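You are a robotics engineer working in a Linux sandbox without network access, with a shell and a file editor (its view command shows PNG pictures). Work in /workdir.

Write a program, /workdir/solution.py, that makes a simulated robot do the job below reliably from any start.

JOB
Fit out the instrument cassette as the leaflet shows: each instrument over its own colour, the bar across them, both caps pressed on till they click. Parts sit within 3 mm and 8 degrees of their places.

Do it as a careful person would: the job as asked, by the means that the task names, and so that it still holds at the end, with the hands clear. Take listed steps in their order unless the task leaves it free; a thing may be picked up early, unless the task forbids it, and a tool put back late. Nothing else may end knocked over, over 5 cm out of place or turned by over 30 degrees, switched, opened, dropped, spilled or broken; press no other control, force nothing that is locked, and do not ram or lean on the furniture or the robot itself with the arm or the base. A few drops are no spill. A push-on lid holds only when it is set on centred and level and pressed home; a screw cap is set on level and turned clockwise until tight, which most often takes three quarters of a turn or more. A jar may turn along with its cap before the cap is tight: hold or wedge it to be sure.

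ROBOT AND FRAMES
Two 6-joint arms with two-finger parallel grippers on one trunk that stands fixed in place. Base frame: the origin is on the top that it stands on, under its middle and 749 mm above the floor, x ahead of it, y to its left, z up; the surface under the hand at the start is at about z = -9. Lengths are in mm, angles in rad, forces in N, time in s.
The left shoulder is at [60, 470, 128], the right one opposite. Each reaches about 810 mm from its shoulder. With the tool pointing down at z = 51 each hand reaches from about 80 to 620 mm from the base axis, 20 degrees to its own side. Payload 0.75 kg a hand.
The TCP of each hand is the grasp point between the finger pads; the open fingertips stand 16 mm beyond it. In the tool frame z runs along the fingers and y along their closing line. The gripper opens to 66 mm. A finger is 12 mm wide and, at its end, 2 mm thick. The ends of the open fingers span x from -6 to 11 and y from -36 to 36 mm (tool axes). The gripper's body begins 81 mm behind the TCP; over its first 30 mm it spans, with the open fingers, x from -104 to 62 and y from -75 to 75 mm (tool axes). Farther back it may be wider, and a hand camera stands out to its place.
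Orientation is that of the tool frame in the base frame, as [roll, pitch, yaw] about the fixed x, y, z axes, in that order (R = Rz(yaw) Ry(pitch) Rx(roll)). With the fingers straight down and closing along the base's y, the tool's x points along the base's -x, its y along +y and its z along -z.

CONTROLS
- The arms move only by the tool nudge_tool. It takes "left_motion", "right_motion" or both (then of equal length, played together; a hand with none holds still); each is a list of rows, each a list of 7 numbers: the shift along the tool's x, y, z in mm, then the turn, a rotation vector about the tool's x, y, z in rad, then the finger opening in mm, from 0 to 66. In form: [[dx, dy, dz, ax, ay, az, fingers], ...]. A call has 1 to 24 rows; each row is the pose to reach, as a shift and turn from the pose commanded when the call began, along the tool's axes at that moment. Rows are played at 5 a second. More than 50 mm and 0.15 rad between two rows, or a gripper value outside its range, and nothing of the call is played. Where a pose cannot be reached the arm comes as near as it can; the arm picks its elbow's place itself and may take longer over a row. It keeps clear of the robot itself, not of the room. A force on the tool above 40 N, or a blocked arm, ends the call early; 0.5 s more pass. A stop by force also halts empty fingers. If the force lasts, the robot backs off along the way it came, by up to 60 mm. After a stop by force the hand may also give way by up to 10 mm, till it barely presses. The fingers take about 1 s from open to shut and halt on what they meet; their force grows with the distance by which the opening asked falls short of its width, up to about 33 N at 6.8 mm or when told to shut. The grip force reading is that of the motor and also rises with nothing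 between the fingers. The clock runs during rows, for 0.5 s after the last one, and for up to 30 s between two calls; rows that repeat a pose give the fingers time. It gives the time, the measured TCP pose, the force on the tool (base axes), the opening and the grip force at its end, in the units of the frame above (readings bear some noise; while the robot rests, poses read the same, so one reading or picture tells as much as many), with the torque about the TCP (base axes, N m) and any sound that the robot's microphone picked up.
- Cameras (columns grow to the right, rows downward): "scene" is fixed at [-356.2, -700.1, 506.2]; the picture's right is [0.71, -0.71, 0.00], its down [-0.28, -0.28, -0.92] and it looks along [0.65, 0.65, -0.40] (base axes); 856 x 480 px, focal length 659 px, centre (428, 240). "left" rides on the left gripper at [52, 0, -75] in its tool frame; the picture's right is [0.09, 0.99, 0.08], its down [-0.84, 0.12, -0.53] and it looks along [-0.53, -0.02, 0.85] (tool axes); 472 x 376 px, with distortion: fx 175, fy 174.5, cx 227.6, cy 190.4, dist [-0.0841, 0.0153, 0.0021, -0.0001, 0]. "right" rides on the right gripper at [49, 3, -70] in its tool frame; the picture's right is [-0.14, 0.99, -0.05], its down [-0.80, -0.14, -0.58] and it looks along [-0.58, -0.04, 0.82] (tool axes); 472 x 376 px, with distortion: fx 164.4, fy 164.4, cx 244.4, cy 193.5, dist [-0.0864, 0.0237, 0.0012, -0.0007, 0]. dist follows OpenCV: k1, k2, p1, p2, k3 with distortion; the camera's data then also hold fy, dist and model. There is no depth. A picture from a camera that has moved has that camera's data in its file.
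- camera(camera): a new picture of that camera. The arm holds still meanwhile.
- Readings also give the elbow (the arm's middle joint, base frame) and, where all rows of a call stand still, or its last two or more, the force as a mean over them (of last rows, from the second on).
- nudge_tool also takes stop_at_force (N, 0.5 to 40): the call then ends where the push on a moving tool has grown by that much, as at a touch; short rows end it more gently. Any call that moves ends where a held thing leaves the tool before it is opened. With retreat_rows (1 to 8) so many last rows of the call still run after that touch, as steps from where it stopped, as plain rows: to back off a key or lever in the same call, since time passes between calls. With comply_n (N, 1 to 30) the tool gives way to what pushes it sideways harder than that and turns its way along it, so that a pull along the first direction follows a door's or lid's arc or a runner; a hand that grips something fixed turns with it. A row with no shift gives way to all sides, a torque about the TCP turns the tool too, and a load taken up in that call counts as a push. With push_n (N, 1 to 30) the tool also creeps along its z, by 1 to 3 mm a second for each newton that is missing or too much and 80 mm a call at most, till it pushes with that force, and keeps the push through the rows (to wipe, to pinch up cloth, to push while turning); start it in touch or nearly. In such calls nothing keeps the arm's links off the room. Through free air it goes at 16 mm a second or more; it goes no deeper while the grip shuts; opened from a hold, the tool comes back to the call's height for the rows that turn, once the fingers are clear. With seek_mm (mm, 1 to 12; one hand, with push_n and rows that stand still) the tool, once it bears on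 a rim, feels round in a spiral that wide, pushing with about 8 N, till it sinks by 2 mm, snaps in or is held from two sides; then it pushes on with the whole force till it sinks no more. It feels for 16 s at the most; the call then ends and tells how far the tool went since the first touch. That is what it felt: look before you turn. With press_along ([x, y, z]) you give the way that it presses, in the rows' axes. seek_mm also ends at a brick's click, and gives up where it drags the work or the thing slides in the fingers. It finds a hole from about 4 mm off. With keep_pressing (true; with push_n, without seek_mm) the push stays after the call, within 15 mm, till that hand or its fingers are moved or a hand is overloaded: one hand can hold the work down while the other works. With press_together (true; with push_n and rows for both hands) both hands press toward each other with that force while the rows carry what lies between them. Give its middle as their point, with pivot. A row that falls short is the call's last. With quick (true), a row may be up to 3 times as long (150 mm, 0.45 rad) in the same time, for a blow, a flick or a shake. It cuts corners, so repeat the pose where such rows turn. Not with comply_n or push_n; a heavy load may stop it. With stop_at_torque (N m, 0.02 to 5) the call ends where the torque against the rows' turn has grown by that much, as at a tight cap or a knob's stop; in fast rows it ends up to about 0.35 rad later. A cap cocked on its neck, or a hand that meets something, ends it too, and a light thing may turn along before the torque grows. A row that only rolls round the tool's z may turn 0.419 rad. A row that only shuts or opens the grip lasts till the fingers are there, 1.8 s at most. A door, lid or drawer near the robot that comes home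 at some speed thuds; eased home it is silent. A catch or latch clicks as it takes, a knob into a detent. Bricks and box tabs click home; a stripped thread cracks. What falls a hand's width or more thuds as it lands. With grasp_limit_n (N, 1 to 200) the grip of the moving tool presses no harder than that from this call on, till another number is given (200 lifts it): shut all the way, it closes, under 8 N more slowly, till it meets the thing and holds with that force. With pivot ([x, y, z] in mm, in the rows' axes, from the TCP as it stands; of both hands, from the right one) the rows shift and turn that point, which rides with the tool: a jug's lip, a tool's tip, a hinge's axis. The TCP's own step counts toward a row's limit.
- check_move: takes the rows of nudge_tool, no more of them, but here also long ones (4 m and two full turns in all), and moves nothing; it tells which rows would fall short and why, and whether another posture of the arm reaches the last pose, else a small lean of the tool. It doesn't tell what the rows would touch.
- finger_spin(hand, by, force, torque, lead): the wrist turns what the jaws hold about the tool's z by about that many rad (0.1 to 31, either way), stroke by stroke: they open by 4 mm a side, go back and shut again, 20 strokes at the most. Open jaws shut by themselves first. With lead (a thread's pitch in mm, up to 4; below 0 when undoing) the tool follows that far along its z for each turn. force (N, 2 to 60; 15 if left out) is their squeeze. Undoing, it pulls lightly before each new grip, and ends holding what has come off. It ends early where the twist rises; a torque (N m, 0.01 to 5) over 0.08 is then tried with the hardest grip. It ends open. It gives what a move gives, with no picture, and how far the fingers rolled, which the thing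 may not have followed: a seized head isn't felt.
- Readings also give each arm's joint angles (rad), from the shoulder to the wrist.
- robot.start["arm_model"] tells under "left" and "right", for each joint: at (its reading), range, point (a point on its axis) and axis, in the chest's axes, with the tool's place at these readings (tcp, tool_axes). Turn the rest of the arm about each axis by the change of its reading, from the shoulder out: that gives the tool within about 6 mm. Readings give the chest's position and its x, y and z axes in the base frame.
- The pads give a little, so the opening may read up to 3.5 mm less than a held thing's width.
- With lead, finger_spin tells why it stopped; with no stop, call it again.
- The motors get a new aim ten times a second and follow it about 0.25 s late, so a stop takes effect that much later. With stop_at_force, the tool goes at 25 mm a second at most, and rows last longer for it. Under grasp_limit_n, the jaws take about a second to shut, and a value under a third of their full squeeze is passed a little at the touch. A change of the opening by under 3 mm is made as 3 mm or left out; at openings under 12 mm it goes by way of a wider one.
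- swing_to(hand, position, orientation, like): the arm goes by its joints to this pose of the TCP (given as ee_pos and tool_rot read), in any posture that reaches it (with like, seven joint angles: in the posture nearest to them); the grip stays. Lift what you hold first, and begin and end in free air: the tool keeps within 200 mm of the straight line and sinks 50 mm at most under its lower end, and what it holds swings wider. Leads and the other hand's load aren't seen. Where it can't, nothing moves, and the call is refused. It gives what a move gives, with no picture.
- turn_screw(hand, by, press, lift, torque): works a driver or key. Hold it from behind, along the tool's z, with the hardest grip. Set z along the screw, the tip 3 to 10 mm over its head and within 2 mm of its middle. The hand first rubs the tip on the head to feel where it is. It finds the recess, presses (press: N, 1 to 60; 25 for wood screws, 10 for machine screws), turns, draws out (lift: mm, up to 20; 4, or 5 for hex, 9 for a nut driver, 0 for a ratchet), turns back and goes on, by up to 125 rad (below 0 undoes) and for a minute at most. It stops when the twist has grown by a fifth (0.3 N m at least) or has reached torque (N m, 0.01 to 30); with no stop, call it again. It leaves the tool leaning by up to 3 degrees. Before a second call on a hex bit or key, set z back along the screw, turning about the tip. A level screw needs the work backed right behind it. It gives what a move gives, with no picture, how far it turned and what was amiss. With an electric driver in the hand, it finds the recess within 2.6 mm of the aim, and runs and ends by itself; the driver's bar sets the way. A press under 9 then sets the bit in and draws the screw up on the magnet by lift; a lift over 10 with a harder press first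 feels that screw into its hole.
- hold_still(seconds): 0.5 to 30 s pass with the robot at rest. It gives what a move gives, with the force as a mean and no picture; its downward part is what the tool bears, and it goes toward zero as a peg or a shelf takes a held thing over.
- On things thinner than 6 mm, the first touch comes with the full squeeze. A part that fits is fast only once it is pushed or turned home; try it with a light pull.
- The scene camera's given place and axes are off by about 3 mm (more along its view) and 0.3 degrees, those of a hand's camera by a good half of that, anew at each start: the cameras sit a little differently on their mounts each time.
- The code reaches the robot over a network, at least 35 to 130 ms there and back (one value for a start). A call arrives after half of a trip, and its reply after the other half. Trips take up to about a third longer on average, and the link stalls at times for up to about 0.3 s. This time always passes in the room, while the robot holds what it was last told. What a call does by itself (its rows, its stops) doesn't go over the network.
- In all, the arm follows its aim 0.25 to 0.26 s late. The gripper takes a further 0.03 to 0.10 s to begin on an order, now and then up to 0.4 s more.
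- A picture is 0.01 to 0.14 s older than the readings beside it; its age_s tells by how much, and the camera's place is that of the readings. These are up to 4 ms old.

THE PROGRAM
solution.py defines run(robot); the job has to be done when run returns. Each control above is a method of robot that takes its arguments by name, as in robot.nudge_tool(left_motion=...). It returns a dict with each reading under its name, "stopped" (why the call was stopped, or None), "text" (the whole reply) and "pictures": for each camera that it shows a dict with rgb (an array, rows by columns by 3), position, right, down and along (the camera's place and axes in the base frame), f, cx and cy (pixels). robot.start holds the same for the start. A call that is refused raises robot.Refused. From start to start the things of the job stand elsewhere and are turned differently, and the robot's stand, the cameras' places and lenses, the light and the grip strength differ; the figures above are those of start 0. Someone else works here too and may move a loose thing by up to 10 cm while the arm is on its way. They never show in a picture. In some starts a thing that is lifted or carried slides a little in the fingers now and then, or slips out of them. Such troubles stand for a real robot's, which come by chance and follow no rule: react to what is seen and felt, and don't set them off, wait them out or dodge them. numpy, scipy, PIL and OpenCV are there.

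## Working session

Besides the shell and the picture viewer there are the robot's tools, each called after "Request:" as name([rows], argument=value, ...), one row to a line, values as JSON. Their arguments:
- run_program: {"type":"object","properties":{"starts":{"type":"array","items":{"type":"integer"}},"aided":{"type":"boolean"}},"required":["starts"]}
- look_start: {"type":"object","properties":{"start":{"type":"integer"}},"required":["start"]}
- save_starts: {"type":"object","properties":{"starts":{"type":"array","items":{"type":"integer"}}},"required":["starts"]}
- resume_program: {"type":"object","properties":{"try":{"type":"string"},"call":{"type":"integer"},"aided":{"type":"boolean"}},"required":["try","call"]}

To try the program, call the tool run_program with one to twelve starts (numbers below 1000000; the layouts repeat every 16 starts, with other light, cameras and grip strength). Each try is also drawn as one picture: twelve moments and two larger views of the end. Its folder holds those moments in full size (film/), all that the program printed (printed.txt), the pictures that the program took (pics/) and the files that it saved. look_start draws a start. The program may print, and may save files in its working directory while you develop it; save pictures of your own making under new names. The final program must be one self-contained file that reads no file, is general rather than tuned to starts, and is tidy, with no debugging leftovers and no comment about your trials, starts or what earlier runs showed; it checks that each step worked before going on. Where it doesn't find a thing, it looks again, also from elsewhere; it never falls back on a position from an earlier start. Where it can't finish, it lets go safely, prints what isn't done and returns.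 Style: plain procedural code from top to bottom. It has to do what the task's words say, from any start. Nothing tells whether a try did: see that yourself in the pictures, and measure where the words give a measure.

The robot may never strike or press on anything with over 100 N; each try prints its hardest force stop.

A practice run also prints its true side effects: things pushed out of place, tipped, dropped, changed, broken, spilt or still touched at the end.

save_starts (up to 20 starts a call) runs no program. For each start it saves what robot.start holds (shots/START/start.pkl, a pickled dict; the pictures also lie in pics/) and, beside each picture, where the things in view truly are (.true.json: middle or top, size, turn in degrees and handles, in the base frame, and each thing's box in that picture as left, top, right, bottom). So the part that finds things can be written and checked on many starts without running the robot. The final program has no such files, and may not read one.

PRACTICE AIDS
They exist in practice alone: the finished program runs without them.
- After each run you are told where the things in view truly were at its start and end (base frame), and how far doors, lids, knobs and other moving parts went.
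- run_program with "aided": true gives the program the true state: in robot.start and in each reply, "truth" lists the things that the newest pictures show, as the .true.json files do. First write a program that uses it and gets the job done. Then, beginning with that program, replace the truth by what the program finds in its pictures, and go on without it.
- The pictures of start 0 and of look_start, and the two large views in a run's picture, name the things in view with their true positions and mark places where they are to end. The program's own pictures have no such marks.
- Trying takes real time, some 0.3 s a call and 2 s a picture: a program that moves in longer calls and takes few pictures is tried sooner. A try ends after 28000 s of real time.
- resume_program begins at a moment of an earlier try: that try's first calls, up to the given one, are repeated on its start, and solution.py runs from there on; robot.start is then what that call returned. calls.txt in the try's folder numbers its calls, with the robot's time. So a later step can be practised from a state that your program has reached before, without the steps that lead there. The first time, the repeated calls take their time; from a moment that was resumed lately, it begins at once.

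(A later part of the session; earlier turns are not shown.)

```bash
cd /workdir && cat src/55_outline.py src/60_parts.py
```

```text
# ---------------------------------------------------------------- measuring a part

def size_of(kind):
    return np.multiply(KINDS[kind].size, WORLD["scale"])


def middle_of(kind, place):
    return apply(place, size_of(kind) * (0, 0, 0.5))


def circle(radius, x=0, z=0):
    ring = radius * np.exp(2j * np.pi * np.arange(24) / 24)
    return np.c_[x + ring.real, ring.imag, np.full(24, z)]


def shape_of(kind):
    """The corners of a part's convex pieces, and those of the rims that show on its top."""
    size, rims = KINDS[kind].size, []
    if kind in INSTRUMENTS:
        sections = (-54, 2.5), (-47, 5.5), (47, 5.5), (54, 2.5)
        solids = [np.vstack([circle(radius, 5.5, x)[:, ::-1] for x, radius in sections])]
    elif kind == "comb":
        teeth = [(x, 13, 8) for x in TEETH] + [(x, 7.8, 3) for x in (-88.4, 88.4)]
        solids = [box((*size[:2], 9.3))] + [
            np.vstack([box((foot, size[1], 17), (x, 0, 0)), box((top, *size[1:]), (x, 0, 0))])
            for x, foot, top in teeth]
    elif kind == "pot":
        solids, rims = [np.vstack([circle(14, z=0.5), circle(14, z=32)])], [circle(11.5, z=size[2])]
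    elif kind == "cap":
        solids, rims = [np.vstack([circle(9.8), circle(9.6, z=size[2])])], [circle(9.5, z=size[2])]
    elif kind == "dispenser":
        solids, rims = [box(size)], [box(size)[1::2], circle(7.5, z=size[2])]
    else:
        solids, rims = [box(size)], [circle(4.3, x, size[2]) for x in (-104, 104) if kind == "bar"]
    return [[corners * WORLD["scale"] for corners in group] for group in (solids, rims)]


def outline(kind, place, eye):
    """Points on a part's edges as seen from eye, the edges' directions, and which are on rims."""
    def shadow(points):
        offsets = apply(place, points) - eye
        return offsets[:, :2] @ (1, 1j) * (place[2, 3] - eye[2]) / np.minimum(offsets[:, 2], -1)

    solids, rims = shape_of(kind)
    rims = [rim for rim in rims if apply(inverse(place), eye)[2] > rim[0, 2] + 30]
    borders, points, directions = [], [], []
    for corners in solids + rims:
        flat = shadow(corners)
        border = corners[cv2.convexHull(np.float32([flat.real, flat.imag]).T, returnPoints=False)[:, 0]]
        sides = np.roll(border, -1, axis=0) - border
        starts = np.r_[0, np.cumsum(abs(shadow(border + sides) - shadow(border)))]
        spots = np.interp(np.arange(0.7, starts[-1], max(1.5, starts[-1] / 400)), starts, range(len(starts)))
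        index = spots.astype(int)
        directions.append(sides[index] / length(sides[index])[:, None])
        points.append(border[index] + sides[index] * (spots - index)[:, None])
        borders.append(shadow(border))
    on_rim = np.concatenate([np.full(len(group), i >= len(solids)) for i, group in enumerate(points)])
    points, directions = np.vstack(points), np.vstack(directions)
    outside = shadow(points) - 0.8j * np.exp(1j * np.angle(shadow(points + directions) - shadow(points)))
    shows = np.ones(len(points), bool)
    for border in borders[:len(solids)]:
        shows &= np.any(((outside[:, None] - border) * (np.roll(border, -1) - border).conj()).imag < 0, axis=1)
    shows |= on_rim
    return points[shows], directions[shows], on_rim[shows]


def find_edges(picture, kind, place, reach, floor):
    """For the points on a part's edges that are in view above floor, the best match in reach."""
    to_camera = inverse(picture["view"]) @ place
    points, directions, on_rim = outline(kind, place, picture["view"][:3, 3])
    pixels = project(picture, apply(to_camera, points))
    normals = (project(picture, apply(to_camera, points + 0.1 * directions)) - pixels)[:, ::-1] * (-1, 1)
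    normals /= length(normals)[:, None] + 1e-9
    span = np.maximum(reach * picture["f"] / length(apply(to_camera, points)), 1.5)[:, None]
    steps = np.arange(-np.ceil(span.max()) - 1.5, np.ceil(span.max()) + 2, 0.5)
    lines = pixels[:, None] + normals[:, None] * steps[:, None]
    colours, free = sample(picture["colour"], lines), sample(picture["free"], lines) > 0.9

    # Coloured and grey parts stand out in a known way. At rims and round white parts any change counts.
    profile = colours @ KINDS[kind].contrast - 5 * (kind in GREY) * np.maximum(np.ptp(colours, axis=2), 0.1)
    shades = np.log(np.maximum(colours, 0) + 0.2) @ SHADES
    any_change = on_rim[:, None] | (kind in WHITE)
    drop = np.where(any_change, length(shades[:, :-3] - shades[:, 3:]), profile[:, :-3] - profile[:, 3:])
    drop, steps = drop * (free[:, :-3] & free[:, 3:]), steps[:-3] + 0.75
    best = (drop / (1 + (steps / span) ** 4))[:, 1:-1].argmax(1) + 1
    before, peak, after = (drop[np.arange(len(best)), best + i] for i in (-1, 0, 1))
    offsets = steps[best] + np.clip(0.25 * (after - before) / (abs(2 * peak - before - after) + 1e-9), -0.5, 0.5)
    seen = np.all(free[:, len(steps) // 2 - 1:len(steps) // 2 + 4], axis=1) & (points[:, 2] > floor)
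    seen &= ~on_rim | (reach <= 3)
    return {"picture": picture, "points": points[seen], "normals": normals[seen], "strength": peak[seen],
            "pixels": (pixels + normals * offsets[:, None])[seen], "at_end": abs(directions[seen, 0]) < 0.95}


def find_bar_holes(picture, place, reach):
    """Weighty matches for the holes of a bar on the table, whose outline merges with its shadow."""
    span, inner = np.arange(-reach - 11, reach + 11, 0.25), np.s_[32:-32, 32:-32]
    for hole in np.multiply(MARKS["bar"], [(1, 1, 1), (-1, 1, 1)]) * WORLD["scale"]:
        pixels = project(picture, apply(inverse(picture["view"]) @ place, hole + np.dstack(np.meshgrid(span, span, 0))))
        light = log_light(picture, pixels)
        dark = (cv2.GaussianBlur(light, (0, 0), 16) - cv2.GaussianBlur(light, (0, 0), 8))[inner]
        if sample(picture["free"], pixels[inner]).min() > 0.9:
            yield {"picture": picture, "points": np.tile(hole, (200, 1)), "normals": np.tile(np.eye(2), (100, 1)),
                   "strength": np.full(200, 0.8 * dark.max()), "pixels": pixels[inner].reshape(-1, 2)[dark.argmax()],
                   "at_end": np.ones(200, bool)}


def fit_part(pictures, kind, place, spread, reaches=(6, 3, 1.5), frame=None, floor=-1):
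    """Fit a part's pose, free by spread about a frame (a level one by default), to its edges.

    Returns the pose and its support: the share of the edges in view that show sharply.
    """
    frame = levelled(place) if frame is None else frame
    offset, x = inverse(frame) @ place, np.zeros(7)
    for reach in reaches:
        edges = [find_edges(picture, kind, place, reach, floor) for picture in pictures]
        if kind == "bar" and upright(place) and abs(place[2, 3]) < 1:
            edges += [hole for picture in pictures for hole in find_bar_holes(picture, place, reach)]
        weights = np.clip(np.concatenate([edge["strength"] for edge in edges]) / SHARP_EDGE, 0.01, 1)
        if len(weights) < 12:
            return place, 0

        def misfit(x):
            moved, misses = frame @ pose(x[:3], x[3:6]) @ offset, []
            for edge in edges:
                pixels = project(edge["picture"], apply(inverse(edge["picture"]["view"]) @ moved, edge["points"]))
                misses.append(((pixels - edge["pixels"]) * edge["normals"]).sum(1) + x[6])
            return np.concatenate(misses) * weights / 0.4

        x = solve(misfit, np.r_[spread, 0.1] + 1e-6, 3, x)
        place = frame @ pose(x[:3], x[3:6]) @ offset
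    sharp = weights ** 2 * (abs(misfit(x)) < 2.2 * weights)
    at_end = np.concatenate([edge["at_end"] for edge in edges])
    WORLD["edges"] = edges, x, misfit(x)  #DBG
    return place, np.mean([sharp[group].sum() / (group.sum() + 1) for group in (at_end, ~at_end)])


# ---------------------------------------------------------------- finding the parts

def likeness(colours, kind):
    """How much each of these balanced colours looks like a kind of part, from 0 to 1."""
    hue, saturation, value = cv2.split(cv2.cvtColor(np.maximum(colours, 0), cv2.COLOR_RGB2HSV))
    _, hues, saturations, values, _ = KINDS[kind]
    hue = (hue - np.mean(hues) + 180) % 360 + np.mean(hues) - 180
    misses = ((hue - np.clip(hue, *hues)) * np.maximum(saturation, 0.15) / 3,
              (saturation - np.clip(saturation, *saturations)) / (0.02 + 0.12 * np.clip(saturation, *saturations)),
              (value / np.clip(value + 1e-3, *values) - 1) / 0.15)
    return np.exp(-sum(miss ** 2 for miss in misses)).astype(np.float32)


def overhead_views(pictures, grid):
    """For each picture, its colours at the points of a grid and how well it sees them."""
    views = []
    for picture in pictures:
        pixels = project(picture, apply(inverse(picture["view"]), grid))
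        away = picture["view"][:3, 3] - grid
        weight = (sample(picture["free"], pixels) > 0.9) * (away[..., 2] / length(away)) ** 5
        views.append((sample(picture["colour"], pixels), weight))
    return views


def extent(kind, place, margin=0):
    """The corners of a box round a part, an instrument's tips included."""
    size = (158, 12, 11) if kind in INSTRUMENTS else np.add(KINDS[kind].size, (0, 0, 13 * (kind == "bur holder")))
    return apply(place, box(np.multiply(size, WORLD["scale"]) + 2 * margin, (0, 0, -margin)))


def best_matches(alike, clutter, size):
    """Score, cell and yaw of the best spots that are alike over this size and clear around it."""
    cells = np.argwhere(alike - 0.8 * cv2.GaussianBlur(clutter, (0, 0), size[1] / 2) > 0.25)[:, ::-1]
    cells = np.r_[cells[::1 + len(cells) // 6000], [(0, 0)]]
    along, (end, side) = np.linspace(-1, 1, 12), size[:2] / 2 + 7
    middle = along * (size[0] / 2 - size[1] / 4)
    lines = np.r_[middle + 1j * (size[1] / 2 - 3.5) * (-1) ** np.arange(12),
                  middle + 1j * side, middle - 1j * side, 2j * along + end, 2j * along - end] / MAP_CELL
    yaws, scores = np.arange(0, np.pi, 6 / size[0]), []
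    for probes in np.outer(np.exp(1j * yaws), lines):
        probes = cells[:, None] + np.c_[probes.real, probes.imag]
        around = sample(clutter, probes[:, 12:]).reshape(-1, 2, 2, 12).mean(3).max(2)
        scores.append(sample(alike, probes[:, :12]).mean(1) - around @ (0.6, 0.2))
    yaws, scores, matches = yaws[np.argmax(scores, axis=0)], np.max(scores, axis=0), []
    while scores.max() > 0.15 and len(matches) < 6:
        best = scores.argmax()
        matches.append((scores[best], cells[best], yaws[best]))
        away = (cells - cells[best]) @ (1, 1j) * np.exp(-1j * yaws[best]) * MAP_CELL
        scores[(abs(away.real) < end) & (abs(away.imag) < side)] = 0
    return matches


def vacancy(xs, ys, taken):
    """A map over this grid that is 0 under the taken hulls and 1 elsewhere."""
    vacant = np.ones((len(ys), len(xs)), np.float32)
    for hull in taken:
        cv2.fillConvexPoly(vacant, cv2.convexHull(np.int32((np.array(hull)[:, :2] - (xs[0], ys[0])) / MAP_CELL)), 0)
    return vacant


def spot_parts(pictures, kinds, taken, least):
    """Kind and pose of those of these parts that show well enough on the table, off the taken hulls."""
    xs, ys = np.arange(10, 720, MAP_CELL), np.arange(-560, 720, MAP_CELL)
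    views = {z: overhead_views(pictures, np.dstack(np.meshgrid(xs, ys, z))) for z in (11, 21)}
    found = []
    for kind in sorted(kinds, key=list(KINDS).index):
        size, vacant = size_of(kind), vacancy(xs, ys, taken + [extent(*part, 4) for part in found])
        foot = RACK_HEIGHT * WORLD["scale"] * (kind in INSTRUMENTS)
        colours, weights = zip(*views[11 if foot + size[2] < 22 else 21])
        shares = np.float32(weights / (sum(weights) + 0.02))
        clutter = alike = sum(likeness(c, kind) * share for c, share in zip(colours, shares))
        if kind in ("bar", "dispenser", "cap"):
            gaudy = sum((np.ptp(c, axis=2) > 0.3 * c.max(2)) * share for c, share in zip(colours, shares))
            clutter = np.maximum(alike, 1.3 * gaudy)
        candidates, neighbours = [], [place[:3, 3] for other, place in found if other in INSTRUMENTS]
        for score, (i, j), yaw in best_matches(alike * vacant, clutter, size):
            place = pose((xs[i], ys[j], foot), (0, 0, yaw))
            best = [k for k in np.argsort(-shares[:, j, i])[:3] if shares[k, j, i] > 0]
            place = best_fit([pictures[best[0]]], kind, nearby(kind, place), freedom(kind, place))[0]
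            fits = [fit_part([pictures[k]], kind, place, freedom(kind, place)) for k in best]
            support = np.average([fit[1] for fit in fits], weights=shares[best, j, i])
            if kind == "black" and neighbours:
                support *= 1 - 0.3 * (length(np.array(neighbours) - place[:3, 3]).min() > 150)
            candidates.append((score ** 0.5 * support, max(fits, key=lambda fit: fit[1])[0]))
        score, place = max(candidates, key=lambda candidate: candidate[0], default=(0, None))
        note("spot", kind, *["%.2f@%d,%d" % (c[0], *c[1][:2, 3]) for c in sorted(candidates, key=lambda c: -c[0])[:3]])  #DBG
        if score > least:
            found.append((kind, right_way_round(pictures, kind, place) if kind in INSTRUMENTS else place))
    return found


def nearby(kind, place):
    """Poses round a rough one, close enough together for a fit to start from."""
    if kind in LONG:
        return [place @ pose((x, 0, 0)) for x in (0, -12, 12, -25, 25)]
    yaws = (0,) if kind in ROUND else (0, 0.5, -0.5)
    return [pose(place[:3, 3] + (x, y, 0), (0, 0, yaw)) @ pose(-place[:3, 3]) @ place
            for x, y in ((0, 0), (6, 0), (-6, 0), (0, 6), (0, -6)) for yaw in yaws]


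def best_fit(pictures, kind, guesses, spread):
    """The best pose and its support among fits that start from these guesses."""
    best = guesses[0], 0
    for guess in guesses:
        best = max(best, fit_part(pictures, kind, guess, spread), key=lambda fit: fit[1])
        if best[1] > 0.88:
            break
    return best


def freedom(kind, place):
    """How far the shift and turn of a part that lies at rest may differ from a rough guess."""
    if kind in INSTRUMENTS:
        return 10, 10, 0.1, 0, 0.003, 0.2
    return 10, 10, 0.05, 0, 0, 0.2 * (kind not in ROUND or abs(place[2, 2]) < 0.9)


def off_ground(kind, place):
    """How high a part's lowest point is above the table or the cassette's floor."""
    inside = np.all(abs(middle_of(kind, inverse(WORLD["cassette"]) @ place)[:2]) < (144, 89))
    return apply(place, np.vstack(shape_of(kind)[0]))[:, 2].min() - FLOOR_HEIGHT * inside


def tumbled(kind, place, quarters):
    """A pose turned about the part's middle by so many quarter turns about its x and y axes."""
    middle = pose(size_of(kind) * (0, 0, 0.5))
    return place @ middle @ pose(turn=np.pi / 2 * np.r_[quarters, 0]) @ inverse(middle)


def fit_at_rest(pictures, kind, guesses):
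    """The best pose and its support near these guesses, on the ground or else on top of something."""
    fits, reaches = [], (9, 6, 3, 1.5)
    for guess in guesses:
        gap, spread = off_ground(kind, guess), freedom(kind, guess)
        if gap < 6:
            fits.append((*fit_part(pictures, kind, raised(guess, -gap), spread, reaches), 0.06))
        if gap > 0:
            roll, pitch = 0.02 * (kind not in (*INSTRUMENTS, "bar")), 0.1 if kind in LONG else 0.02
            frame = pose(middle_of(kind, guess), (0, 0, yaw_of(guess)))
            place, support = fit_part(pictures, kind, guess, (8, 8, 5, roll, pitch, spread[5]), reaches, frame)
            fits.append((place, support * (off_ground(kind, place) > -3), 0))
    return max(fits, key=lambda fit: fit[1] + fit[2])[:2]


def mark_contrast(pictures, kind, place):
    """How clearly the hole, ring or burs that mark one face of a part show where this pose has them."""
    mark, contrasts = np.multiply(MARKS[kind], WORLD["scale"]), []
    for picture in pictures:
        eye = apply(inverse(place), picture["view"][:3, 3]) - mark
        across = (1, 0, 0) if kind == "bur holder" else np.cross(eye, (0, 0, 1)) / length(eye[:2])
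        line = mark + np.outer(np.linspace(-0.38, 0.38, 21) * size_of(kind)[1], across)
        pixels = project(picture, apply(inverse(picture["view"]) @ place, line[None]))
        if eye[2] * np.sign(mark[2] - 1) > 0.25 * length(eye) and sample(picture["free"], pixels).min() > 0.9:
            contrasts.append(np.ptp(log_light(picture, pixels)))
    return np.mean(contrasts) if contrasts else 0.28 * (kind not in ("bar", "bur holder"))


def how_it_lies(pictures, kind, rough, taken):
    """Pose and support of a part near a rough pose but off the taken hulls, on any face and on top of anything."""
    xs, ys = middle_of(kind, rough)[:2, None] + np.arange(-190, 190, MAP_CELL)
    size, guesses = size_of(kind), [levelled(rough)]
    changes = [pose((x, 0, 0)) for x in (0, 15, -15)] if kind in LONG else [pose(turn=(0, 0, 0.8 * i)) for i in range(4)]
    faces = [(0, 0), (1, 0), (2, 0), (3, 0)] if kind == "comb" else [(0, 0), (1, 0), (0, 1)]
    faces = faces[:1 if kind in INSTRUMENTS else None if kind in ("comb", "bur holder") else 2]
    for z in (7, 17, 27, 37):
        views = overhead_views(pictures, np.dstack(np.meshgrid(xs, ys, z)))
        alike = np.float32(sum(likeness(c, kind) * (w > 0) for c, w in views) / (sum(w > 0 for _, w in views) + 0.01))
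        for _, (i, j), yaw in best_matches(alike * vacancy(xs, ys, taken), alike, size)[:2]:
            place = pose((xs[i], ys[j], z - size[2] / 2), (0, 0, yaw))
            guesses += [tumbled(kind, place @ change, face) for change in changes for face in faces]
    place, support = fit_at_rest(pictures, kind, guesses)
    if kind not in MARKS:
        return place, support

    # Several faces give much the same outline; the marked one tells them apart.
    turns = [(0, 0), (2, 0), (1, 0), (3, 0), (0, 1), (0, 3)][:{"bar": 4, "dispenser": 6}.get(kind, 2)]
    place = max((tumbled(kind, place, turn) for turn in turns), key=lambda copy: mark_contrast(pictures, kind, copy))
    place, again = fit_at_rest(pictures, kind, [place])
    return place, max(support, again)


def right_way_round(pictures, kind, place):
    """An instrument's pose, turned end for end if its steel tips show that it lies that way."""
    if kind == "red":
        tips = np.r_[72 + 6 * np.exp(1j * np.r_[0.7:2.4:10j, -0.7:-2.4:10j]), -77:-68:6j]
    else:
        bends = TIPS.get(kind, BENT_TIP)
        tips = np.concatenate([np.linspace(a, b, 8) for a, b in zip(bends, bends[1:])])
        tips = np.r_[tips, -tips.conj()]
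    plane = np.dstack(np.meshgrid(np.arange(-90, 90, 0.5), np.arange(-16, 16, 0.5), 5.5)) * WORLD["scale"]
    spots = 2 * (np.outer((1, -1), tips) + 90 + 16j)
    votes = np.zeros(2)
    for picture in pictures:
        pixels = project(picture, apply(inverse(picture["view"]) @ place, plane))
        light = log_light(picture, pixels)
        lines = abs(light - cv2.GaussianBlur(light, (0, 0), 3))
        seen = cv2.erode(sample(picture["free"], pixels), np.ones((15, 15))) > 0.9
        votes += sample((np.minimum(lines, 0.15) - 0.015) * seen, np.dstack([spots.real, spots.imag])).mean(1)
    note("way", kind, 100 * votes)  #DBG
    return place @ pose(turn=(0, 0, np.pi * votes.argmax()))
```

```bash
cd /workdir && cat src/65_plan.py src/68_look.py
```

```text
# ---------------------------------------------------------------- planning

def grips_of(kind):
    """Ways to hold a part: cost, fingertips' place on it, yaw of the hand, width held."""
    size, ways = size_of(kind), (0, np.pi)
    if kind in INSTRUMENTS:
        return [(abs(x) / 30, (x, 0, -2.5), yaw, size[1]) for x in (0, -12, 12, -23, 23) for yaw in ways]
    if kind == "comb":
        return [(abs(x * np.cos(yaw) + 2) / 10 - 1.1, (x * WORLD["scale"], 0, 8), yaw, size[1]) for x in TEETH for yaw in ways]
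    if kind == "bar":
        return [(abs(x - 39) / 25, (-x * np.cos(yaw), 0, 4), yaw, size[1]) for x in TEETH for yaw in ways]
    if kind == "bur holder":
        return [(1.5 * (i % 2), (0, 0, 12), i * np.pi / 2, size[1 - i % 2]) for i in range(4)]
    count, height = {"dispenser": (4, 12), "pot": (12, 13), "cap": (12, 3)}[kind]
    return [(0, (0, 0, height), 2 * np.pi * i / count, size[1]) for i in range(count)]


def turned_copies(kind, place):
    """The poses in which a part looks the same as in this one."""
    count = 1 if kind in INSTRUMENTS else {"dispenser": 4, "pot": 12, "cap": 12}.get(kind, 2)
    return [place @ pose(turn=(0, 0, 2 * np.pi * i / count)) for i in range(count)]


def overlook(hand, part, tool, shift=(0, 0, 0)):
    """A free pose, as like this one of the tool as may be, from which its camera takes in a part."""
    middle, size = middle_of(part["kind"], part["place"]), size_of(part["kind"])[0]
    leans = {(0, 0): 0.5, (-0.35, 0): 1, (0.6, 0): 5, (0.5, -0.3): 5, (0.5, 0.3): 5, (0, -0.5): 5, (-0.4, -0.4): 5}
    aims = [(0, pose(middle - tool[:3, 3]) @ tool)]
    aims += [(rank + cost, pointing_down(middle, yaw_of(tool) + np.pi + turn, lean))
             for rank, turn in enumerate((0, 0.7, -0.7, 1.5, -1.5, 3.1)) for lean, cost in leans.items()]
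    best = parking(hand), np.inf
    for (cost, aim), share in itertools.product(sorted(aims, key=lambda aim: aim[0]), (1, 0.6, 0.2)):
        if best[1] < cost + 0.5:
            break
        wanted = aim @ pose(np.multiply(shift, share) + (0.25 * size - 20, 0, -90 - 0.3 * size))
        stand = drawn_in(hand, wanted)
        cramped = max(10 - clearance(hand, stand, WIDE_OPEN), 0) + 100 * (not reachable(hand, stand))
        cost += cramped + cramped ** 2 / 10 + length(stand[:3, 3] - wanted[:3, 3]) / 20 + 4 * (1 - share)
        if cost < best[1] and (stand[0, 3] > 280 or robot_agrees(hand, [stand], WIDE_OPEN)):
            best = stand, cost
    return best[0]


def strain(hand, tool, opening, least=-4):
    """The cost of being near joint limits or obstacles at a pose and above it; inf if too near."""
    joints = np.array([joints_for(hand, raised(tool, height)) for height in (0, 60)])
    margin = np.minimum(joints - JOINT_LOW, JOINT_HIGH - joints).min()
    if margin < 0.07:
        return np.inf
    room = np.inf
    for height in (0, 8, 16, 30):
        room = min(room, clearance(hand, raised(tool, height), opening))
        if room < least:
            return np.inf
    return 6 * max(0, 0.35 - margin) + 0.15 * max(0, 8 - room) + 2 * max(0, 1.5 - room)


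def robot_agrees(hand, poses, opening):
    """Whether the robot, which keeps clear of its own body, would go through these poses."""
    if "robot" not in WORLD: return True  #DBG
    knots = [joints_for(hand, tool) for tool in (parking(hand), *poses)]
    path = [*np.linspace(ARMS[hand]["command"], knots[0], 4)[1:-1], *np.linspace(*knots[:2], 5), *knots[2:]]
    reply = WORLD["robot"].check_move(**rows_for(hand, path, opening))
    if reply.get(hand + " hand would fall short"): note("refused", reply["text"][:120])  #DBG
    return not reply.get(hand + " hand would fall short")


def upright_options(part):
    """Ways to come at an upright part: cost, the tool's pose on it before and after gripping, width, gap.

    A part that is not a rod tips to follow fingers that lean sideways.
    """
    rod = part["kind"] in INSTRUMENTS
    for (cost, spot, yaw, width), pitch, lean in itertools.product(grips_of(part["kind"]), PITCHES, LEANS):
        tips = pointing_down(np.add(spot, (0, 0, 5 * abs(pitch) + max(0, 1 - apply(part["place"], spot)[2]))), yaw)
        back, pivot = pose(turn=(0, pitch, 0)) @ pose((0, 0, -TCP_TO_TIP)), 8 * rod
        leaning = (raised(tips, 0.4 * width * abs(lean) * (not rod))
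                   @ pose((0, 0, -pivot), (lean, 0, 0)) @ pose((0, 0, pivot)) @ back)
        cost += 5 * pitch ** 2 + 1.5 * max(0, -pitch) + (5 * abs(lean) if rod else 9 * abs(lean) ** 0.5)
        yield {"cost": cost, "approach": leaning, "grip": leaning if rod else tips @ back,
               "width": width, "gap": PICK_GAP, "rest": pose()}


def righting_options(part):
    """Ways to take up a part that has fallen over and rest it on an edge, from where it tips toward upright.

    The hand leans one way to grip and the other way to let go. A long part that cannot be
    gripped lengthwise is rolled over sideways.
    """
    kind, size, place = part["kind"], size_of(part["kind"]), part["place"]
    corners = np.vstack(shape_of(kind)[0])
    by_tooth = kind == "comb" and place[2, 2] > -0.6
    spots = [np.multiply((x, 0, 16.5), WORLD["scale"]) for x in TEETH[1:5]] if by_tooth else [size * (0, 0, 0.5)]
    for spot, quarter in itertools.product(spots, range(4)):
        base = pointing_down(spot, quarter * np.pi / 2)
        if kind in LONG and not by_tooth:
            tips = inverse(place) @ pointing_down(apply(place, spot) + (0, 0, 3), yaw_of(place) + np.pi * (quarter // 2))
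            swings = [(tips, (0.78 * (-1) ** quarter, 0, 0), 0)]
        elif abs((place @ base)[2, 1]) < 0.4 and (quarter % 2 or not by_tooth):
            plumb = np.arctan2(-(place @ base)[2, 0], -(place @ base)[2, 2])
            swings = [(base @ pose(turn=(0, plumb - np.sign(plumb) * lean, 0)),
                       (0, np.sign(plumb) * min(1.25 - lean, abs(plumb) - lean, 0.8), 0), 20 * (lean - 0.6) ** 2)
                      for lean in (0, 0.25, 0.45, 0.6, 0.75)]
        else:
            continue
        for tips, turn, cost in swings:
            grip = tips @ pose((0, 0, 3 - TCP_TO_TIP))
            rest = pointing_down((0, 0, 0)) @ pose(turn=turn) @ inverse(grip)
            rest = pose(turn=(0, 0, -yaw_of(rest))) @ pose(-middle_of(kind, rest)) @ rest
            width = 13 * WORLD["scale"] if by_tooth else np.ptp(apply(inverse(grip), corners)[:, 1])
            yield {"cost": cost + abs(spot[0]) / 10, "approach": grip, "grip": grip, "width": width,
                   "gap": NARROW_GAP if by_tooth else PICK_GAP, "rest": raised(rest, -apply(rest, corners)[:, 2].min())}


def plan_move(part, places):
    """The best way for one hand to take a part to one of these poses, or None. Fresh grips are preferred."""
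    best, targets = {"cost": np.inf}, [copy for place in places for copy in turned_copies(part["kind"], place)]
    options = list(upright_options(part) if upright(part["place"]) else righting_options(part))
    for option, tried in itertools.product(options, part["tried"]):
        option["cost"] += 2 * (length((option["grip"] - tried)[:3, :3].ravel()) < 0.3)
    options += [dict(option, gap=NARROW_GAP, cost=option["cost"] + 3) for option in options]
    for option, hand in itertools.product(sorted(options, key=lambda option: option["cost"]), SIDES):
        if option["cost"] > best["cost"] - 0.3:
            break
        pick, width, opening = part["place"] @ option["approach"], option["width"], option["width"] + option["gap"]
        if option["cost"] + strain(hand, pick, opening) >= best["cost"] - 0.05:
            continue
        cost = option["cost"] + max(strain(hand, pick, closing) for closing in np.linspace(opening, width + 1, 3))
        costs = [cost + strain(hand, target @ option["rest"] @ option["grip"], width + RELEASE_GAP,
                               least=0 if len(part["tried"]) < 4 else -3) for target in targets]
        if min(costs) < best["cost"] - 0.05 and robot_agrees(hand, [raised(pick, 60), pick], opening):
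            best = dict(option, part=part, hand=hand, cost=min(costs), target=targets[np.argmin(costs)] @ option["rest"])
    return best if "hand" in best else None


def floor_plan(but):
    """The sides of the outlines of all that stands on the table but one part."""
    return [ConvexHull(np.array(hull)[:, :2]).equations for hull in occupied(but) + WORLD["rails"]]


def room_at(outlines, points):
    """How far each of these points is from the nearest outline."""
    return np.min([(points[:, :2] @ sides[:, :2].T + sides[:, 2]).max(1) for sides in outlines], axis=0)


def free_places(part, near):
    """A few poses on the bare table with room all round the part, as near to a point as there are."""
    outlines, places = floor_plan(but=part), []
    spots = itertools.product(range(160, 450, 20), range(-320, 401, 20))
    for spot in sorted(spots, key=lambda spot: length(np.subtract(spot, near))):
        if len(places) < 12 and all(length(place[:2, 3] - spot) > 70 for place in places):
            for yaw in np.arange(4) * np.pi / 4 if size_of(part["kind"])[0] > 30 else (0, np.pi / 4):
                place = pose((*spot, 0), (0, 0, yaw))
                if room_at(outlines, apply(place, keel(part["kind"]))).min() > 42:
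                    places.append(place)
    return places


def plan_slide(part):
    """A way to slide a part to a roomier spot, or None. The fingers bear on its rear, so that it does not tip."""
    kind, place, outlines, options = part["kind"], part["place"], floor_plan(but=part), []
    top = np.r_[middle_of(kind, place)[:2], apply(place, box(size_of(kind)))[:, 2].max()]
    ways = sorted(circle(SLIDE), key=lambda way: -room_at(outlines, np.linspace(top, top + way, 6)).sum())[:3]
    for hand, yaw, pitch, lean in itertools.product(SIDES, np.arange(0, 6.2, 0.13), PITCHES, (0, 0.6, -0.6, 0.7, -0.7)):
        tool = pointing_down(top, yaw) @ pose(turn=(lean, 0, 0)) @ pose(turn=(0, pitch, 0))
        fingers = apply(tool, hand_points(0)[0])
        touching = fingers[fingers[:, 2] < fingers[:, 2].min() + 0.3].mean(0)
        for way in ways if reachable(hand, tool) else ():
            start = pose(top - touching - 0.36 * size_of(kind)[1] * way / SLIDE) @ tool
            cost = lean ** 2 + pitch ** 2 + strain(hand, start, SLIDE_GAP, least=-5)
            if cost < np.inf:
                options.append((cost + strain(hand, pose(way) @ start, 0), hand, start, way))
    for cost, hand, start, way in sorted(options, key=lambda option: option[0]):
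        if cost < np.inf and robot_agrees(hand, [raised(start, 60), raised(start, -3), pose(way) @ start], 0):
            grip = inverse(place) @ start
            return {"part": part, "hand": hand, "cost": cost, "approach": grip, "grip": grip, "way": way}
    return None


def plan_step(part, seat):
    """A move that takes a part into a seat or else to a handier place on the table, or None."""
    note_obstacles(but=part)
    target = WORLD["cassette"] @ seat
    plan = upright(part["place"]) and plan_move(part, [target])
    if plan:
        return dict(plan, seat=inverse(WORLD["cassette"]) @ plan["target"])
    plan = plan_move(part, free_places(part, target[:2, 3] - (170, 0)))
    if plan:
        return dict(plan, cost=plan["cost"] + 30)
    plan = plan_slide(part)
    return plan and dict(plan, cost=plan["cost"] + 60)


# ---------------------------------------------------------------- looking

def table_views(variant):
    """Pictures of the whole table from both hands. Each variant has stations of its own."""
    pictures = []
    for hand, side in SIDES.items():
        take_turn(hand)
        stations = [(300, 400, -1.9 if side > 0 else 2.9), (220, 230, 3.3), (220, 130, 2.6),
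                    (320, 120, 0), (420, 270, 0), (440, 380, -0.5 if side > 0 else 0)]
        for x, y, yaw in stations:
            station = pointing_down((x, (y - 35 * variant) * side, 230 - 25 * abs(variant)), -yaw * side)
            travel(hand, drawn_in(hand, station), WIDE_OPEN)
            pictures.append(look(hand))
        park(hand)
        pictures.append(look(hand))
    return pictures


def survey(kinds):
    """Note where these parts lie, looking again from elsewhere for any that do not show."""
    for variant, least in ((0, 0.45), (1, 0.4), (-1, 0.25)):
        missing = collections.Counter(kinds) - collections.Counter(part["kind"] for part in WORLD["parts"])
        if missing:
            pictures = table_views(variant)
            found = spot_parts(pictures, missing.elements(), occupied(), least)
            WORLD["parts"] += [{"kind": kind, "place": place, "support": 0.85, "tried": []} for kind, place in found]
    WORLD.update(rails=rack_rails(WORLD["parts"]), walls=find_walls(pictures[:len(pictures) // 2]))
    LOG.append(("world", pickle.dumps({k: WORLD[k] for k in ("rails", "walls", "parts", "leaflets")})))  #DBG


def track_cassette(picture):
    """Update the cassette's pose, and that of all in it, from a picture; whether it showed."""
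    view = locate_cassette(picture)
    if view is not None:
        seen = picture["view"] @ inverse(view)
        note("cassette", picture["id"], picture["votes"], picture["fit"], (inverse(WORLD["cassette"]) @ seen)[:3, 3], 1000 * turn_of(inverse(WORLD["cassette"]) @ seen))  #DBG
        WORLD["cassette"] = seen
        for part in WORLD["parts"]:
            if "seat" in part:
                part["place"] = seen @ part["seat"]
    else: note("no cassette", picture["id"])  #DBG
    return view is not None


def find_cassette(hand):
    """See from above where the cassette is now."""
    for x, y in ((-40, 50), (-40, 130), (-40, -30), (-110, 50)):
        stand = pointing_down(WORLD["cassette"][:3, 3] + (x, y * SIDES[hand], 120))
        travel(hand, drawn_in(hand, stand), WIDE_OPEN)
        if track_cassette(look(hand)):
            return
    raise RuntimeError("the cassette was not found")


def view_of(part, hand, tool, shift=(0, 0, 0)):
    travel(hand, overlook(hand, part, tool, shift), WIDE_OPEN)
    return look(hand)


def ring_views(kind, place):
    """Pictures of a part's place from four sides, taken by the nearer hand."""
    middle = middle_of(kind, place)
    hand = "left" if middle[1] > 0 else "right"
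    tools = [pointing_down(middle, yaw_of(place) + quarter * np.pi / 2) for quarter in range(4)]
    take_turn(hand)
    return [view_of({"kind": kind, "place": place}, hand, tool, (100 - 0.25 * size_of(kind)[0], 0, 0))
            for tool in sorted(tools, key=lambda tool: joints_for(hand, tool)[5])]


def look_over(part, hand, tool):
    """Measure a loose part from above."""
    kind, picture = part["kind"], view_of(part, hand, tool)
    place, support = best_fit([picture], kind, nearby(kind, part["place"]), freedom(kind, part["place"]))
    note("over", picture["id"], (inverse(part["place"]) @ place)[:3, 3], support)  #DBG
    LOG.append(("fit", picture["id"], kind, place, "over"))  #DBG
    if support < min(0.7, part["support"] - 0.15 - 0.15 * (not upright(place))):
        raise Setback(f"the {kind} is not where it was")
    part["place"] = place


def examine(kind, rough, taken):
    """Pose, support and pictures of a part near a rough pose; one that lies well off it gets a second look."""
    for _ in range(2):
        pictures = ring_views(kind, rough)
        place, support = how_it_lies(pictures, kind, rough, taken)
        note("lies", pictures[0]["id"], place[:3, 3], place[2, :3], support)  #DBG
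        LOG.extend(("fit", picture["id"], kind, place, "lies", rough) for picture in pictures)  #DBG
        if support < 0.4 or length(place[:3, 3] - rough[:3, 3]) < (120 if support > 0.85 else 60):
            break
        rough = place
    return place, support, pictures


def sightings(kind, last, taken):
    """Rough poses at which a part may lie: its last one, then whatever looks like it on the table."""
    yield last
    for variant in (0, 1):
        pictures, refuted = table_views(variant), []
        for _ in range(3):
            for _, rough in spot_parts(pictures, [kind], taken + refuted, 0.15):
                yield rough
                refuted.append(extent(kind, rough, 3))


def surprise(place, last):
    """How much less a match counts for lying far from where the part was last seen."""
    return max(length(place[:3, 3] - last[:3, 3]) - 130, 0) / 700


def find_again(part):
    """Search for a part that has been moved or has fallen, and note how it lies; whether it sits in its seat."""
    kind, last, seat, finds = part["kind"], part["place"], part.pop("seat", None), []
    taken = fixtures() + [extent(other["kind"], other["place"]) for other in WORLD["parts"]
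                          if other is not part and (other["kind"] == kind or other["kind"] in WHITE and kind in WHITE)]
    for rough in sightings(kind, last, taken):
        finds.append(examine(kind, rough, taken))
        place, support, pictures = max(finds, key=lambda find: find[1] - surprise(find[0], last))
        at_seat = seat is not None and length(place[:3, 3] - last[:3, 3]) < 25
        if support - surprise(place, last) > (0.5 if at_seat else 0.75 - 0.1 * (kind == "bar")):
            break
    if support < 0.5:
        raise RuntimeError(f"the {kind} was not found")
    if kind in INSTRUMENTS and length(place[:3, 3] - last[:3, 3]) > 25:
        place = right_way_round(pictures, kind, place)
    elif kind in INSTRUMENTS and place[:3, 0] @ last[:3, 0] < 0:
        place = place @ pose(turn=(0, 0, np.pi))
    part.update(place=place, support=support)
    if seat is not None and kind != "cap" and sits(kind, place, seat):
        part["seat"] = seat
    return "seat" in part
```

```bash
cd /workdir && cat src/70_handle.py src/90_run.py; cat build.py
```

```text
# ---------------------------------------------------------------- handling

def measure_held(hand, gain):
    """Measure how the part sits in the fingers, if that raises its support by gain; return the picture."""
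    load, picture = ARMS[hand]["load"], look(hand)
    kind, tool = load["part"]["kind"], picture["tool"]
    unmasked = dict(picture, free=np.pad(np.ones(np.subtract(picture["free"].shape, 6), np.float32), 3))
    unmasked["free"][int(picture["cy"] + 0.6 * picture["fy"]):] = 0
    spread = 1, 0.3, 1, 0.03 * (kind not in INSTRUMENTS), 0.025, 0.015 * (kind not in ROUND)
    before = fit_part([unmasked], kind, tool @ load["held"], np.zeros(6), (1,))[1]
    place, support = fit_part([unmasked], kind, tool @ load["held"], spread, (3, 1.5, 1), tool @ pose((0, 0, TCP_TO_TIP - 2)))
    note("held", picture["id"], WORLD["edges"][1][:6] * (1, 1, 1, 1000, 1000, 1000), float(before), support)  #DBG
    if support > max(before + gain, 0.4):
        note("changed")  #DBG
        load["held"] = inverse(tool) @ place
    LOG.append(("fit", picture["id"], kind, tool @ load["held"], "held"))  #DBG
    return picture


def hover_over(plan, opening):
    """Bring the fingers just above a part and measure it anew; return how far they have yet to sink."""
    hand, part = plan["hand"], plan["part"]
    kind, pick = part["kind"], part["place"] @ plan["approach"]
    hover = extent(kind, part["place"])[:, 2].max() + 14 - tips_of(pick)[2]
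    travel(hand, raised(pick, hover + 35))
    follow(hand, [raised(pick, hover)], opening)
    picture = look(hand)
    place, support = fit_part([picture], kind, part["place"], freedom(kind, part["place"]))
    note("near", picture["id"], (inverse(part["place"]) @ place)[:3, 3], support)  #DBG
    LOG.append(("fit", picture["id"], kind, place, "near"))  #DBG
    if support < 0.35:
        raise Setback(f"the {kind} has moved")
    part["place"] = place
    part["tried"].append(plan["grip"])
    return hover


def slide(plan):
    """Slide a part along the table as planned, pressing lightly on its top with the shut fingers."""
    hover_over(plan, SLIDE_GAP)
    hand, part = plan["hand"], plan["part"]
    path = [pose(way) @ part["place"] @ plan["approach"] for way in np.linspace((0, 0, 0), plan["way"], 6)]
    set_fingers(hand, 0)
    settle(hand, raised(path[0], 6), 1.8)
    follow(hand, [raised(tool, -3) for tool in path], step=6, free=False)
    part["place"] = pose(plan["way"]) @ part["place"]
    follow(hand, [raised(path[-1], 60)], step=20)


def pick_up(plan):
    """Grip a part as planned and lift it."""
    hand, part, width = plan["hand"], plan["part"], plan["width"]
    hover = hover_over(plan, width + plan["gap"])
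    kind, place, pick = part["kind"], part["place"], part["place"] @ plan["approach"]
    for height, tolerance in ((hover - 12, 2.5), (0, 1.8)):
        if settle(hand, raised(pick, height), tolerance)[2] > 2.5 * tolerance:
            raise Setback(f"the fingers did not get round the {kind}")
    set_fingers(hand, 0)
    note("grip", WORLD["reply"][hand + "_gripper_width"], width, (inverse(pick) @ tool_pose(hand))[:3, 3])  #DBG
    if not holds(hand, width):
        raise Setback(f"the fingers missed the {kind}")

    # The fingers have drawn the part onto their middle and squared it up.
    miss = inverse(tool_pose(hand)) @ pick
    held = pose(miss[:3, 3] * (1, 0, 1), turn_of(miss) * (0, 1, 0)) @ inverse(plan["grip"])
    ARMS[hand]["load"] = {"part": part, "width": width, "held": held, "pick": pick}
    follow(hand, [raised(pick, height) for height in (15, max(CARRY_HEIGHT - place[2, 3], 40))], step=20, free=False)
    measure_held(hand, gain=-0.1)


def let_go(hand, tool):
    """Open the fingers a little and draw them back and up from this pose."""
    ARMS[hand]["load"], back = None, tool @ pose((0, 0, -15))
    opening = min(WORLD["reply"][hand + "_gripper_width"] + 1.5 + RELEASE_GAP, WIDE_OPEN)
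    set_fingers(hand, ARMS[hand]["opening"] or opening)
    follow(hand, [drawn_in(hand, raised(back, height), margin=0.02) for height in (0, 48)], step=20)


def set_down(hand, tool):
    """Lower the held part till the tool has this pose or the fingers near the table, and let go."""
    load = ARMS[hand]["load"]
    fingers = apply(tool, hand_points(round(load["width"] + RELEASE_GAP))[0])
    tool = raised(tool, max(0, 2.5 - fingers[:, 2].min()))
    travel(hand, raised(tool, 60))
    follow(hand, [raised(tool, 10)], step=20, free=False)
    follow(hand, [raised(tool, -2)], step=6, free=False)
    load["part"]["place"] = tool @ load["held"]
    let_go(hand, tool)


def back_off(hand):
    """After a setback, put back what a hand still holds and get it clear of the table."""
    load, tool, width = ARMS[hand]["load"], tool_pose(hand), WORLD["reply"][hand + "_gripper_width"]
    if load and width > 3:
        load["width"] = width + 1
        follow(hand, [drawn_in(hand, raised(tool, max(CARRY_HEIGHT + 15 - tips_of(tool)[2], 5)), margin=0.02)], step=20)
        set_down(hand, load["pick"])
    elif load or tips_of(tool)[2] < CARRY_HEIGHT:
        if load:
            load["part"]["place"] = pose((tool @ load["held"])[:3, 3] * (1, 1, 0))
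        let_go(hand, tool)


def entry_height(kind):
    """How far above its seat a part first meets what guides it there."""
    heights = {"comb": RAIL_TOP, "bar": POST_TOP - BAR_SEAT, "cap": POST_TOP - CAP_SEAT}
    return heights.get(kind, 11 if kind in INSTRUMENTS else RIM_TOP) * WORLD["scale"]


def over_seat(hand, seat, height, offset=(0, 0)):
    """The tool pose that has the held part this high over a seat in the cassette."""
    return WORLD["cassette"] @ seat @ pose((*offset, height)) @ inverse(ARMS[hand]["load"]["held"])


def seat_miss(hand, seat):
    """How far the two ends of the held part are from their places in a seat."""
    load = ARMS[hand]["load"]
    ends = keel(load["part"]["kind"])[[0, -1]]
    return apply(inverse(WORLD["cassette"] @ seat) @ tool_pose(hand) @ load["held"], ends) - ends


def line_up(hand):
    """Measure the held part and the cassette at once; how far the cassette has moved, nan if unseen."""
    before = cassette_box((288, 179, 0))
    seen = track_cassette(measure_held(hand, gain=0.12))
    return length(cassette_box((288, 179, 0)) - before).max() if seen else np.nan


def lower_into(hand, seat):
    """Set the held part down on its seat, again and again with a better aim till it goes in."""
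    kind = ARMS[hand]["load"]["part"]["kind"]
    entry, aim = entry_height(kind), np.zeros(2)
    for attempt in range(12):
        follow(hand, [over_seat(hand, seat, entry + 8, aim)], step=20, free=attempt == 0)
        if attempt % 2 == 0 and line_up(hand) > 10:
            raise Setback("the cassette has moved")
        search = 0.5 * max(attempt - 3, 0) ** 0.5 * np.array([np.cos(2.4 * attempt), np.sin(2.4 * attempt)])
        follow(hand, [over_seat(hand, seat, height, aim + search) for height in (entry + 3, entry - 8)], step=6, free=False)
        miss = seat_miss(hand, seat)
        note("hop", attempt, aim + search, miss.ravel(), np.array(WORLD["reply"][hand + "_force"]))  #DBG
        aim = np.clip(aim - 0.4 * (miss.mean(0)[:2] - search), -3, 3)
        if miss[:, 2].mean() > entry - 3:
            continue
        if kind != "cap":
            follow(hand, [over_seat(hand, seat, -3, aim + search)], step=6, free=False)
        if kind in LONG:
            line_up(hand)
        miss = seat_miss(hand, seat)
        note("down", miss.ravel(), np.array(WORLD["reply"][hand + "_force"]))  #DBG
        if miss[:, 2].max() < 6 and (kind not in INSTRUMENTS or abs(miss[0, 0]) < 1.3):
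            return aim + search
    raise Setback(f"the {kind} does not go into its place")


def press_till_click(hand, clicks):
    """Press straight down, ever harder, till more than so many clicks have been heard."""
    start = tool_pose(hand)
    for depth in range(6, 37, 3):
        follow(hand, [raised(start, -depth)], step=4, free=False)
        sunk = start[2, 3] - tool_pose(hand)[2, 3]
        note("press", depth, (tool_pose(hand) - start)[:3, 3], np.array(WORLD["reply"][hand + "_force"]))  #DBG
        if WORLD["clicks"] > clicks or sunk > 9 or WORLD["reply"][hand + "_force"][2] > 33:
            break
    relax(hand)


def press_on_top(hand, part, tool, clicks):
    """Press a cap that sits loosely on its post home with the tips of the shut fingers."""
    tool = pose(apply(part["place"], size_of("cap") * (0, 0, 1)) - tips_of(tool)) @ tool
    follow(hand, [raised(tool, 30)], 0)
    settle(hand, raised(tool, 10), 1.5)
    follow(hand, [tool], step=6, free=False)
    press_till_click(hand, clicks)
    follow(hand, [raised(tool, 50)], step=20)


def sits(kind, place, seat):
    """Whether a measured pose is that of a seat in the cassette."""
    misses = [inverse(WORLD["cassette"] @ seat) @ copy for copy in turned_copies(kind, place)]
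    miss = max(misses, key=np.trace)
    shift, turn = middle_of(kind, miss) - middle_of(kind, pose()), turn_of(miss) * (1, 1, kind not in ROUND)
    return np.all(abs(shift) < (2.6, 2.6, 3.8)) and length(turn) < 0.12


def check_seated(hand, part, tool):
    """See from either side of a tool pose whether a part sits in its seat."""
    kind, pictures = part["kind"], [view_of(part, hand, tool, (0, 90 * side, 0)) for side in (-1, 1)]
    for picture in pictures:
        view = locate_cassette(picture)
        if view is not None:
            picture["view"] = WORLD["cassette"] @ view
        else: note("no cassette", picture["id"])  #DBG
    spread = 3, 3, 4, 0.005 * (kind not in INSTRUMENTS), 0.015, 0.05 * (kind not in ROUND)
    place, support = fit_part(pictures, kind, part["place"], spread, frame=raised(part["place"], 0.8 * size_of(kind)[2]),
                              floor=entry_height(kind) if part["seat"][2, 3] < 1 else -1)
    LOG.extend(("fit", picture["id"], kind, place, "check") for picture in pictures)  #DBG
    note("check", picture["id"], WORLD["edges"][1][:6] * (1, 1, 1, 1000, 1000, 1000), support)  #DBG
    return support > 0.5 - 0.15 * (kind == "bar") and sits(kind, place, part["seat"])


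def put_in(hand, seat):
    """Carry the held part to its seat in the cassette, set it in, let go and make sure that it sits."""
    part, clicks = ARMS[hand]["load"]["part"], WORLD["clicks"]
    for x, y, z in ((0, 0, 0), (0, 0, 20), (-30, 0, 20), (0, 30 * SIDES[hand], 20)):
        travel(hand, pose((x, y, z)) @ over_seat(hand, seat, CARRY_HEIGHT - seat[2, 3]))
        if line_up(hand) < 5:
            break
    else:
        raise Setback("the cassette is not where it was")
    aim = lower_into(hand, seat)
    if part["kind"] == "cap":
        press_till_click(hand, clicks)
    tool = over_seat(hand, seat, 0, aim)
    part["place"], part["seat"] = WORLD["cassette"] @ seat, seat
    let_go(hand, tool)
    if part["kind"] == "cap" and WORLD["clicks"] > clicks:
        return
    if not check_seated(hand, part, tool):
        raise Setback(f"the {part['kind']} does not sit right")
    if part["kind"] == "cap":
        press_on_top(hand, part, tool, clicks)
        if WORLD["clicks"] == clicks:
            raise Setback("the cap has not clicked")


# ---------------------------------------------------------------- the job

def wake(robot):
    """Set up the state from the first readings, with rough guesses for what is still unseen."""
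    WORLD.clear()
    WORLD.update(robot=robot, table=-5.0, scale=1.0, cassette=pose((340, 50, FLOOR_HEIGHT), (0, 0, -np.pi / 2)),
                 parts=[], walls=[], leaflets=[], rails=[], obstacles=[], clicks=0, working="left")
    for hand in SIDES:
        ARMS[hand] = {"opening": WIDE_OPEN, "load": None, "lag": JOINT_LAG.copy(), "errors": 0 * ARM_ERRORS,
                      "tints": np.ones((1, 3))}
    take_readings(robot.start, restart=True)
    for hand, arm in ARMS.items():
        arm["mount"] = inverse(forward_kinematics(hand, arm["joints"])) @ stated_pose(robot.start["pictures"][hand])


def leaflet_steps(colours):
    """The kinds of part and their seats in the cassette, in the order of the leaflet."""
    steps = [("comb", (SLOTS[3], y, 0)) for y in (COMB_ROW, -COMB_ROW)]
    steps += [(kind, (x, 0, INSTRUMENT_SEAT)) for kind, x in zip(colours, SLOTS)]
    steps += [*POCKETS.items(), ("bar", (SLOTS[3], 0, BAR_SEAT))]
    steps += [("cap", (x, 0, CAP_SEAT)) for x in POSTS]
    return [(kind, pose(np.multiply(spot, WORLD["scale"]), (0, 0, np.pi / 2 * (kind in INSTRUMENTS))))
            for kind, spot in steps]


def prepare():
    """Calibrate the arms, find everything and return the steps to take."""
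    for hand in SIDES:
        park(hand)
    steps = leaflet_steps(slot_colours(calibrate()))
    WORLD["leaflets"] = find_leaflets(np.vstack([look_ahead(hand) for hand in SIDES]))
    survey([kind for kind, _ in steps])
    return steps


def best_plan(parts, seat):
    """The best first move for getting one of these parts into a seat; its hand gets the table."""
    plans = [plan for part in parts for plan in [plan_step(part, seat)] if plan]
    if not plans:
        raise RuntimeError("the next part is out of reach" if parts else "the next part was not found")
    plan = min(plans, key=lambda plan: plan["cost"])
    note_obstacles(but=plan["part"])
    take_turn(plan["hand"])
    return plan


def fit_in(kind, seat):
    """Get a part of this kind into a seat. After a setback or a move on the table, look for it afresh."""
    parts = [part for part in WORLD["parts"] if part["kind"] == kind and "seat" not in part]
    for attempt in range(10):
        note("====", kind)  #DBG
        try:
            if attempt:
                back_off(WORLD["working"])
                find_cassette(WORLD["working"])
                if find_again(parts[0]):
                    return
            plan = best_plan(parts, seat)
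            parts = [plan["part"]]
            look_over(plan["part"], plan["hand"], plan["part"]["place"] @ plan["approach"])
            plan = best_plan(parts, seat)
            note("plan", plan["hand"], plan["cost"], plan["grip"][:3, 3], plan["approach"][:3, 2], plan["grip"][:3, 0])  #DBG
            if "way" in plan:
                slide(plan)
                continue
            pick_up(plan)
            if "seat" in plan:
                return put_in(plan["hand"], plan["seat"])
            set_down(plan["hand"], plan["target"] @ inverse(ARMS[plan["hand"]]["load"]["held"]))
        except Setback as setback:
            print(round(WORLD["reply"]["time_s"]), end=" "); note("SETBACK", setback)  #DBG
            print(f"Trying again: {setback}")
    raise RuntimeError(f"the {kind} could not be fitted")


def retire():
    """Put down whatever is held and take both hands clear."""
    for hand in sorted(SIDES, key=lambda hand: hand != WORLD["working"]):
        for _ in range(3):
            try:
                back_off(hand)
                park(hand)
                break
            except (Setback, WORLD["robot"].Refused) as setback:
                print(f"While clearing the hands: {setback}")


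def run(robot):
    wake(robot)
    steps = leaflet_steps(INSTRUMENTS)
    try:
        steps = prepare()
        while steps:
            fit_in(*steps[0])
            steps.pop(0)
        print("The cassette is fitted out.")
    except (Setback, RuntimeError, robot.Refused) as trouble:
        print(f"Stopped, as {trouble}. Not fitted: {', '.join(kind for kind, _ in steps)}.")
    retire()


job = run  #DBG
def run(robot):  #DBG
    try: job(robot)  #DBG
    except Exception: print(traceback.format_exc()[-500:])  #DBG
    note("cpu", time.process_time())  #DBG
    pickle.dump(LOG, open("log.pkl", "wb"))  #DBG
    open("notes.txt", "w").write("".join("%.0f %s\n" % e[1:] for e in LOG if e[0] == "note"))  #DBG
import glob,sys,re
s=''.join(open(f).read() for f in sorted(glob.glob('/workdir/src/[0-9]*.py')))
open('/workdir/dev/sol.py','w').write(s)
if 'final' in sys.argv:
    s=''.join(l for l in s.splitlines(True) if '#DBG' not in l); s=re.sub(r'\n{4,}','\n\n\n',s).rstrip()+'\n'
open('/workdir/solution.py','w').write(s)
```

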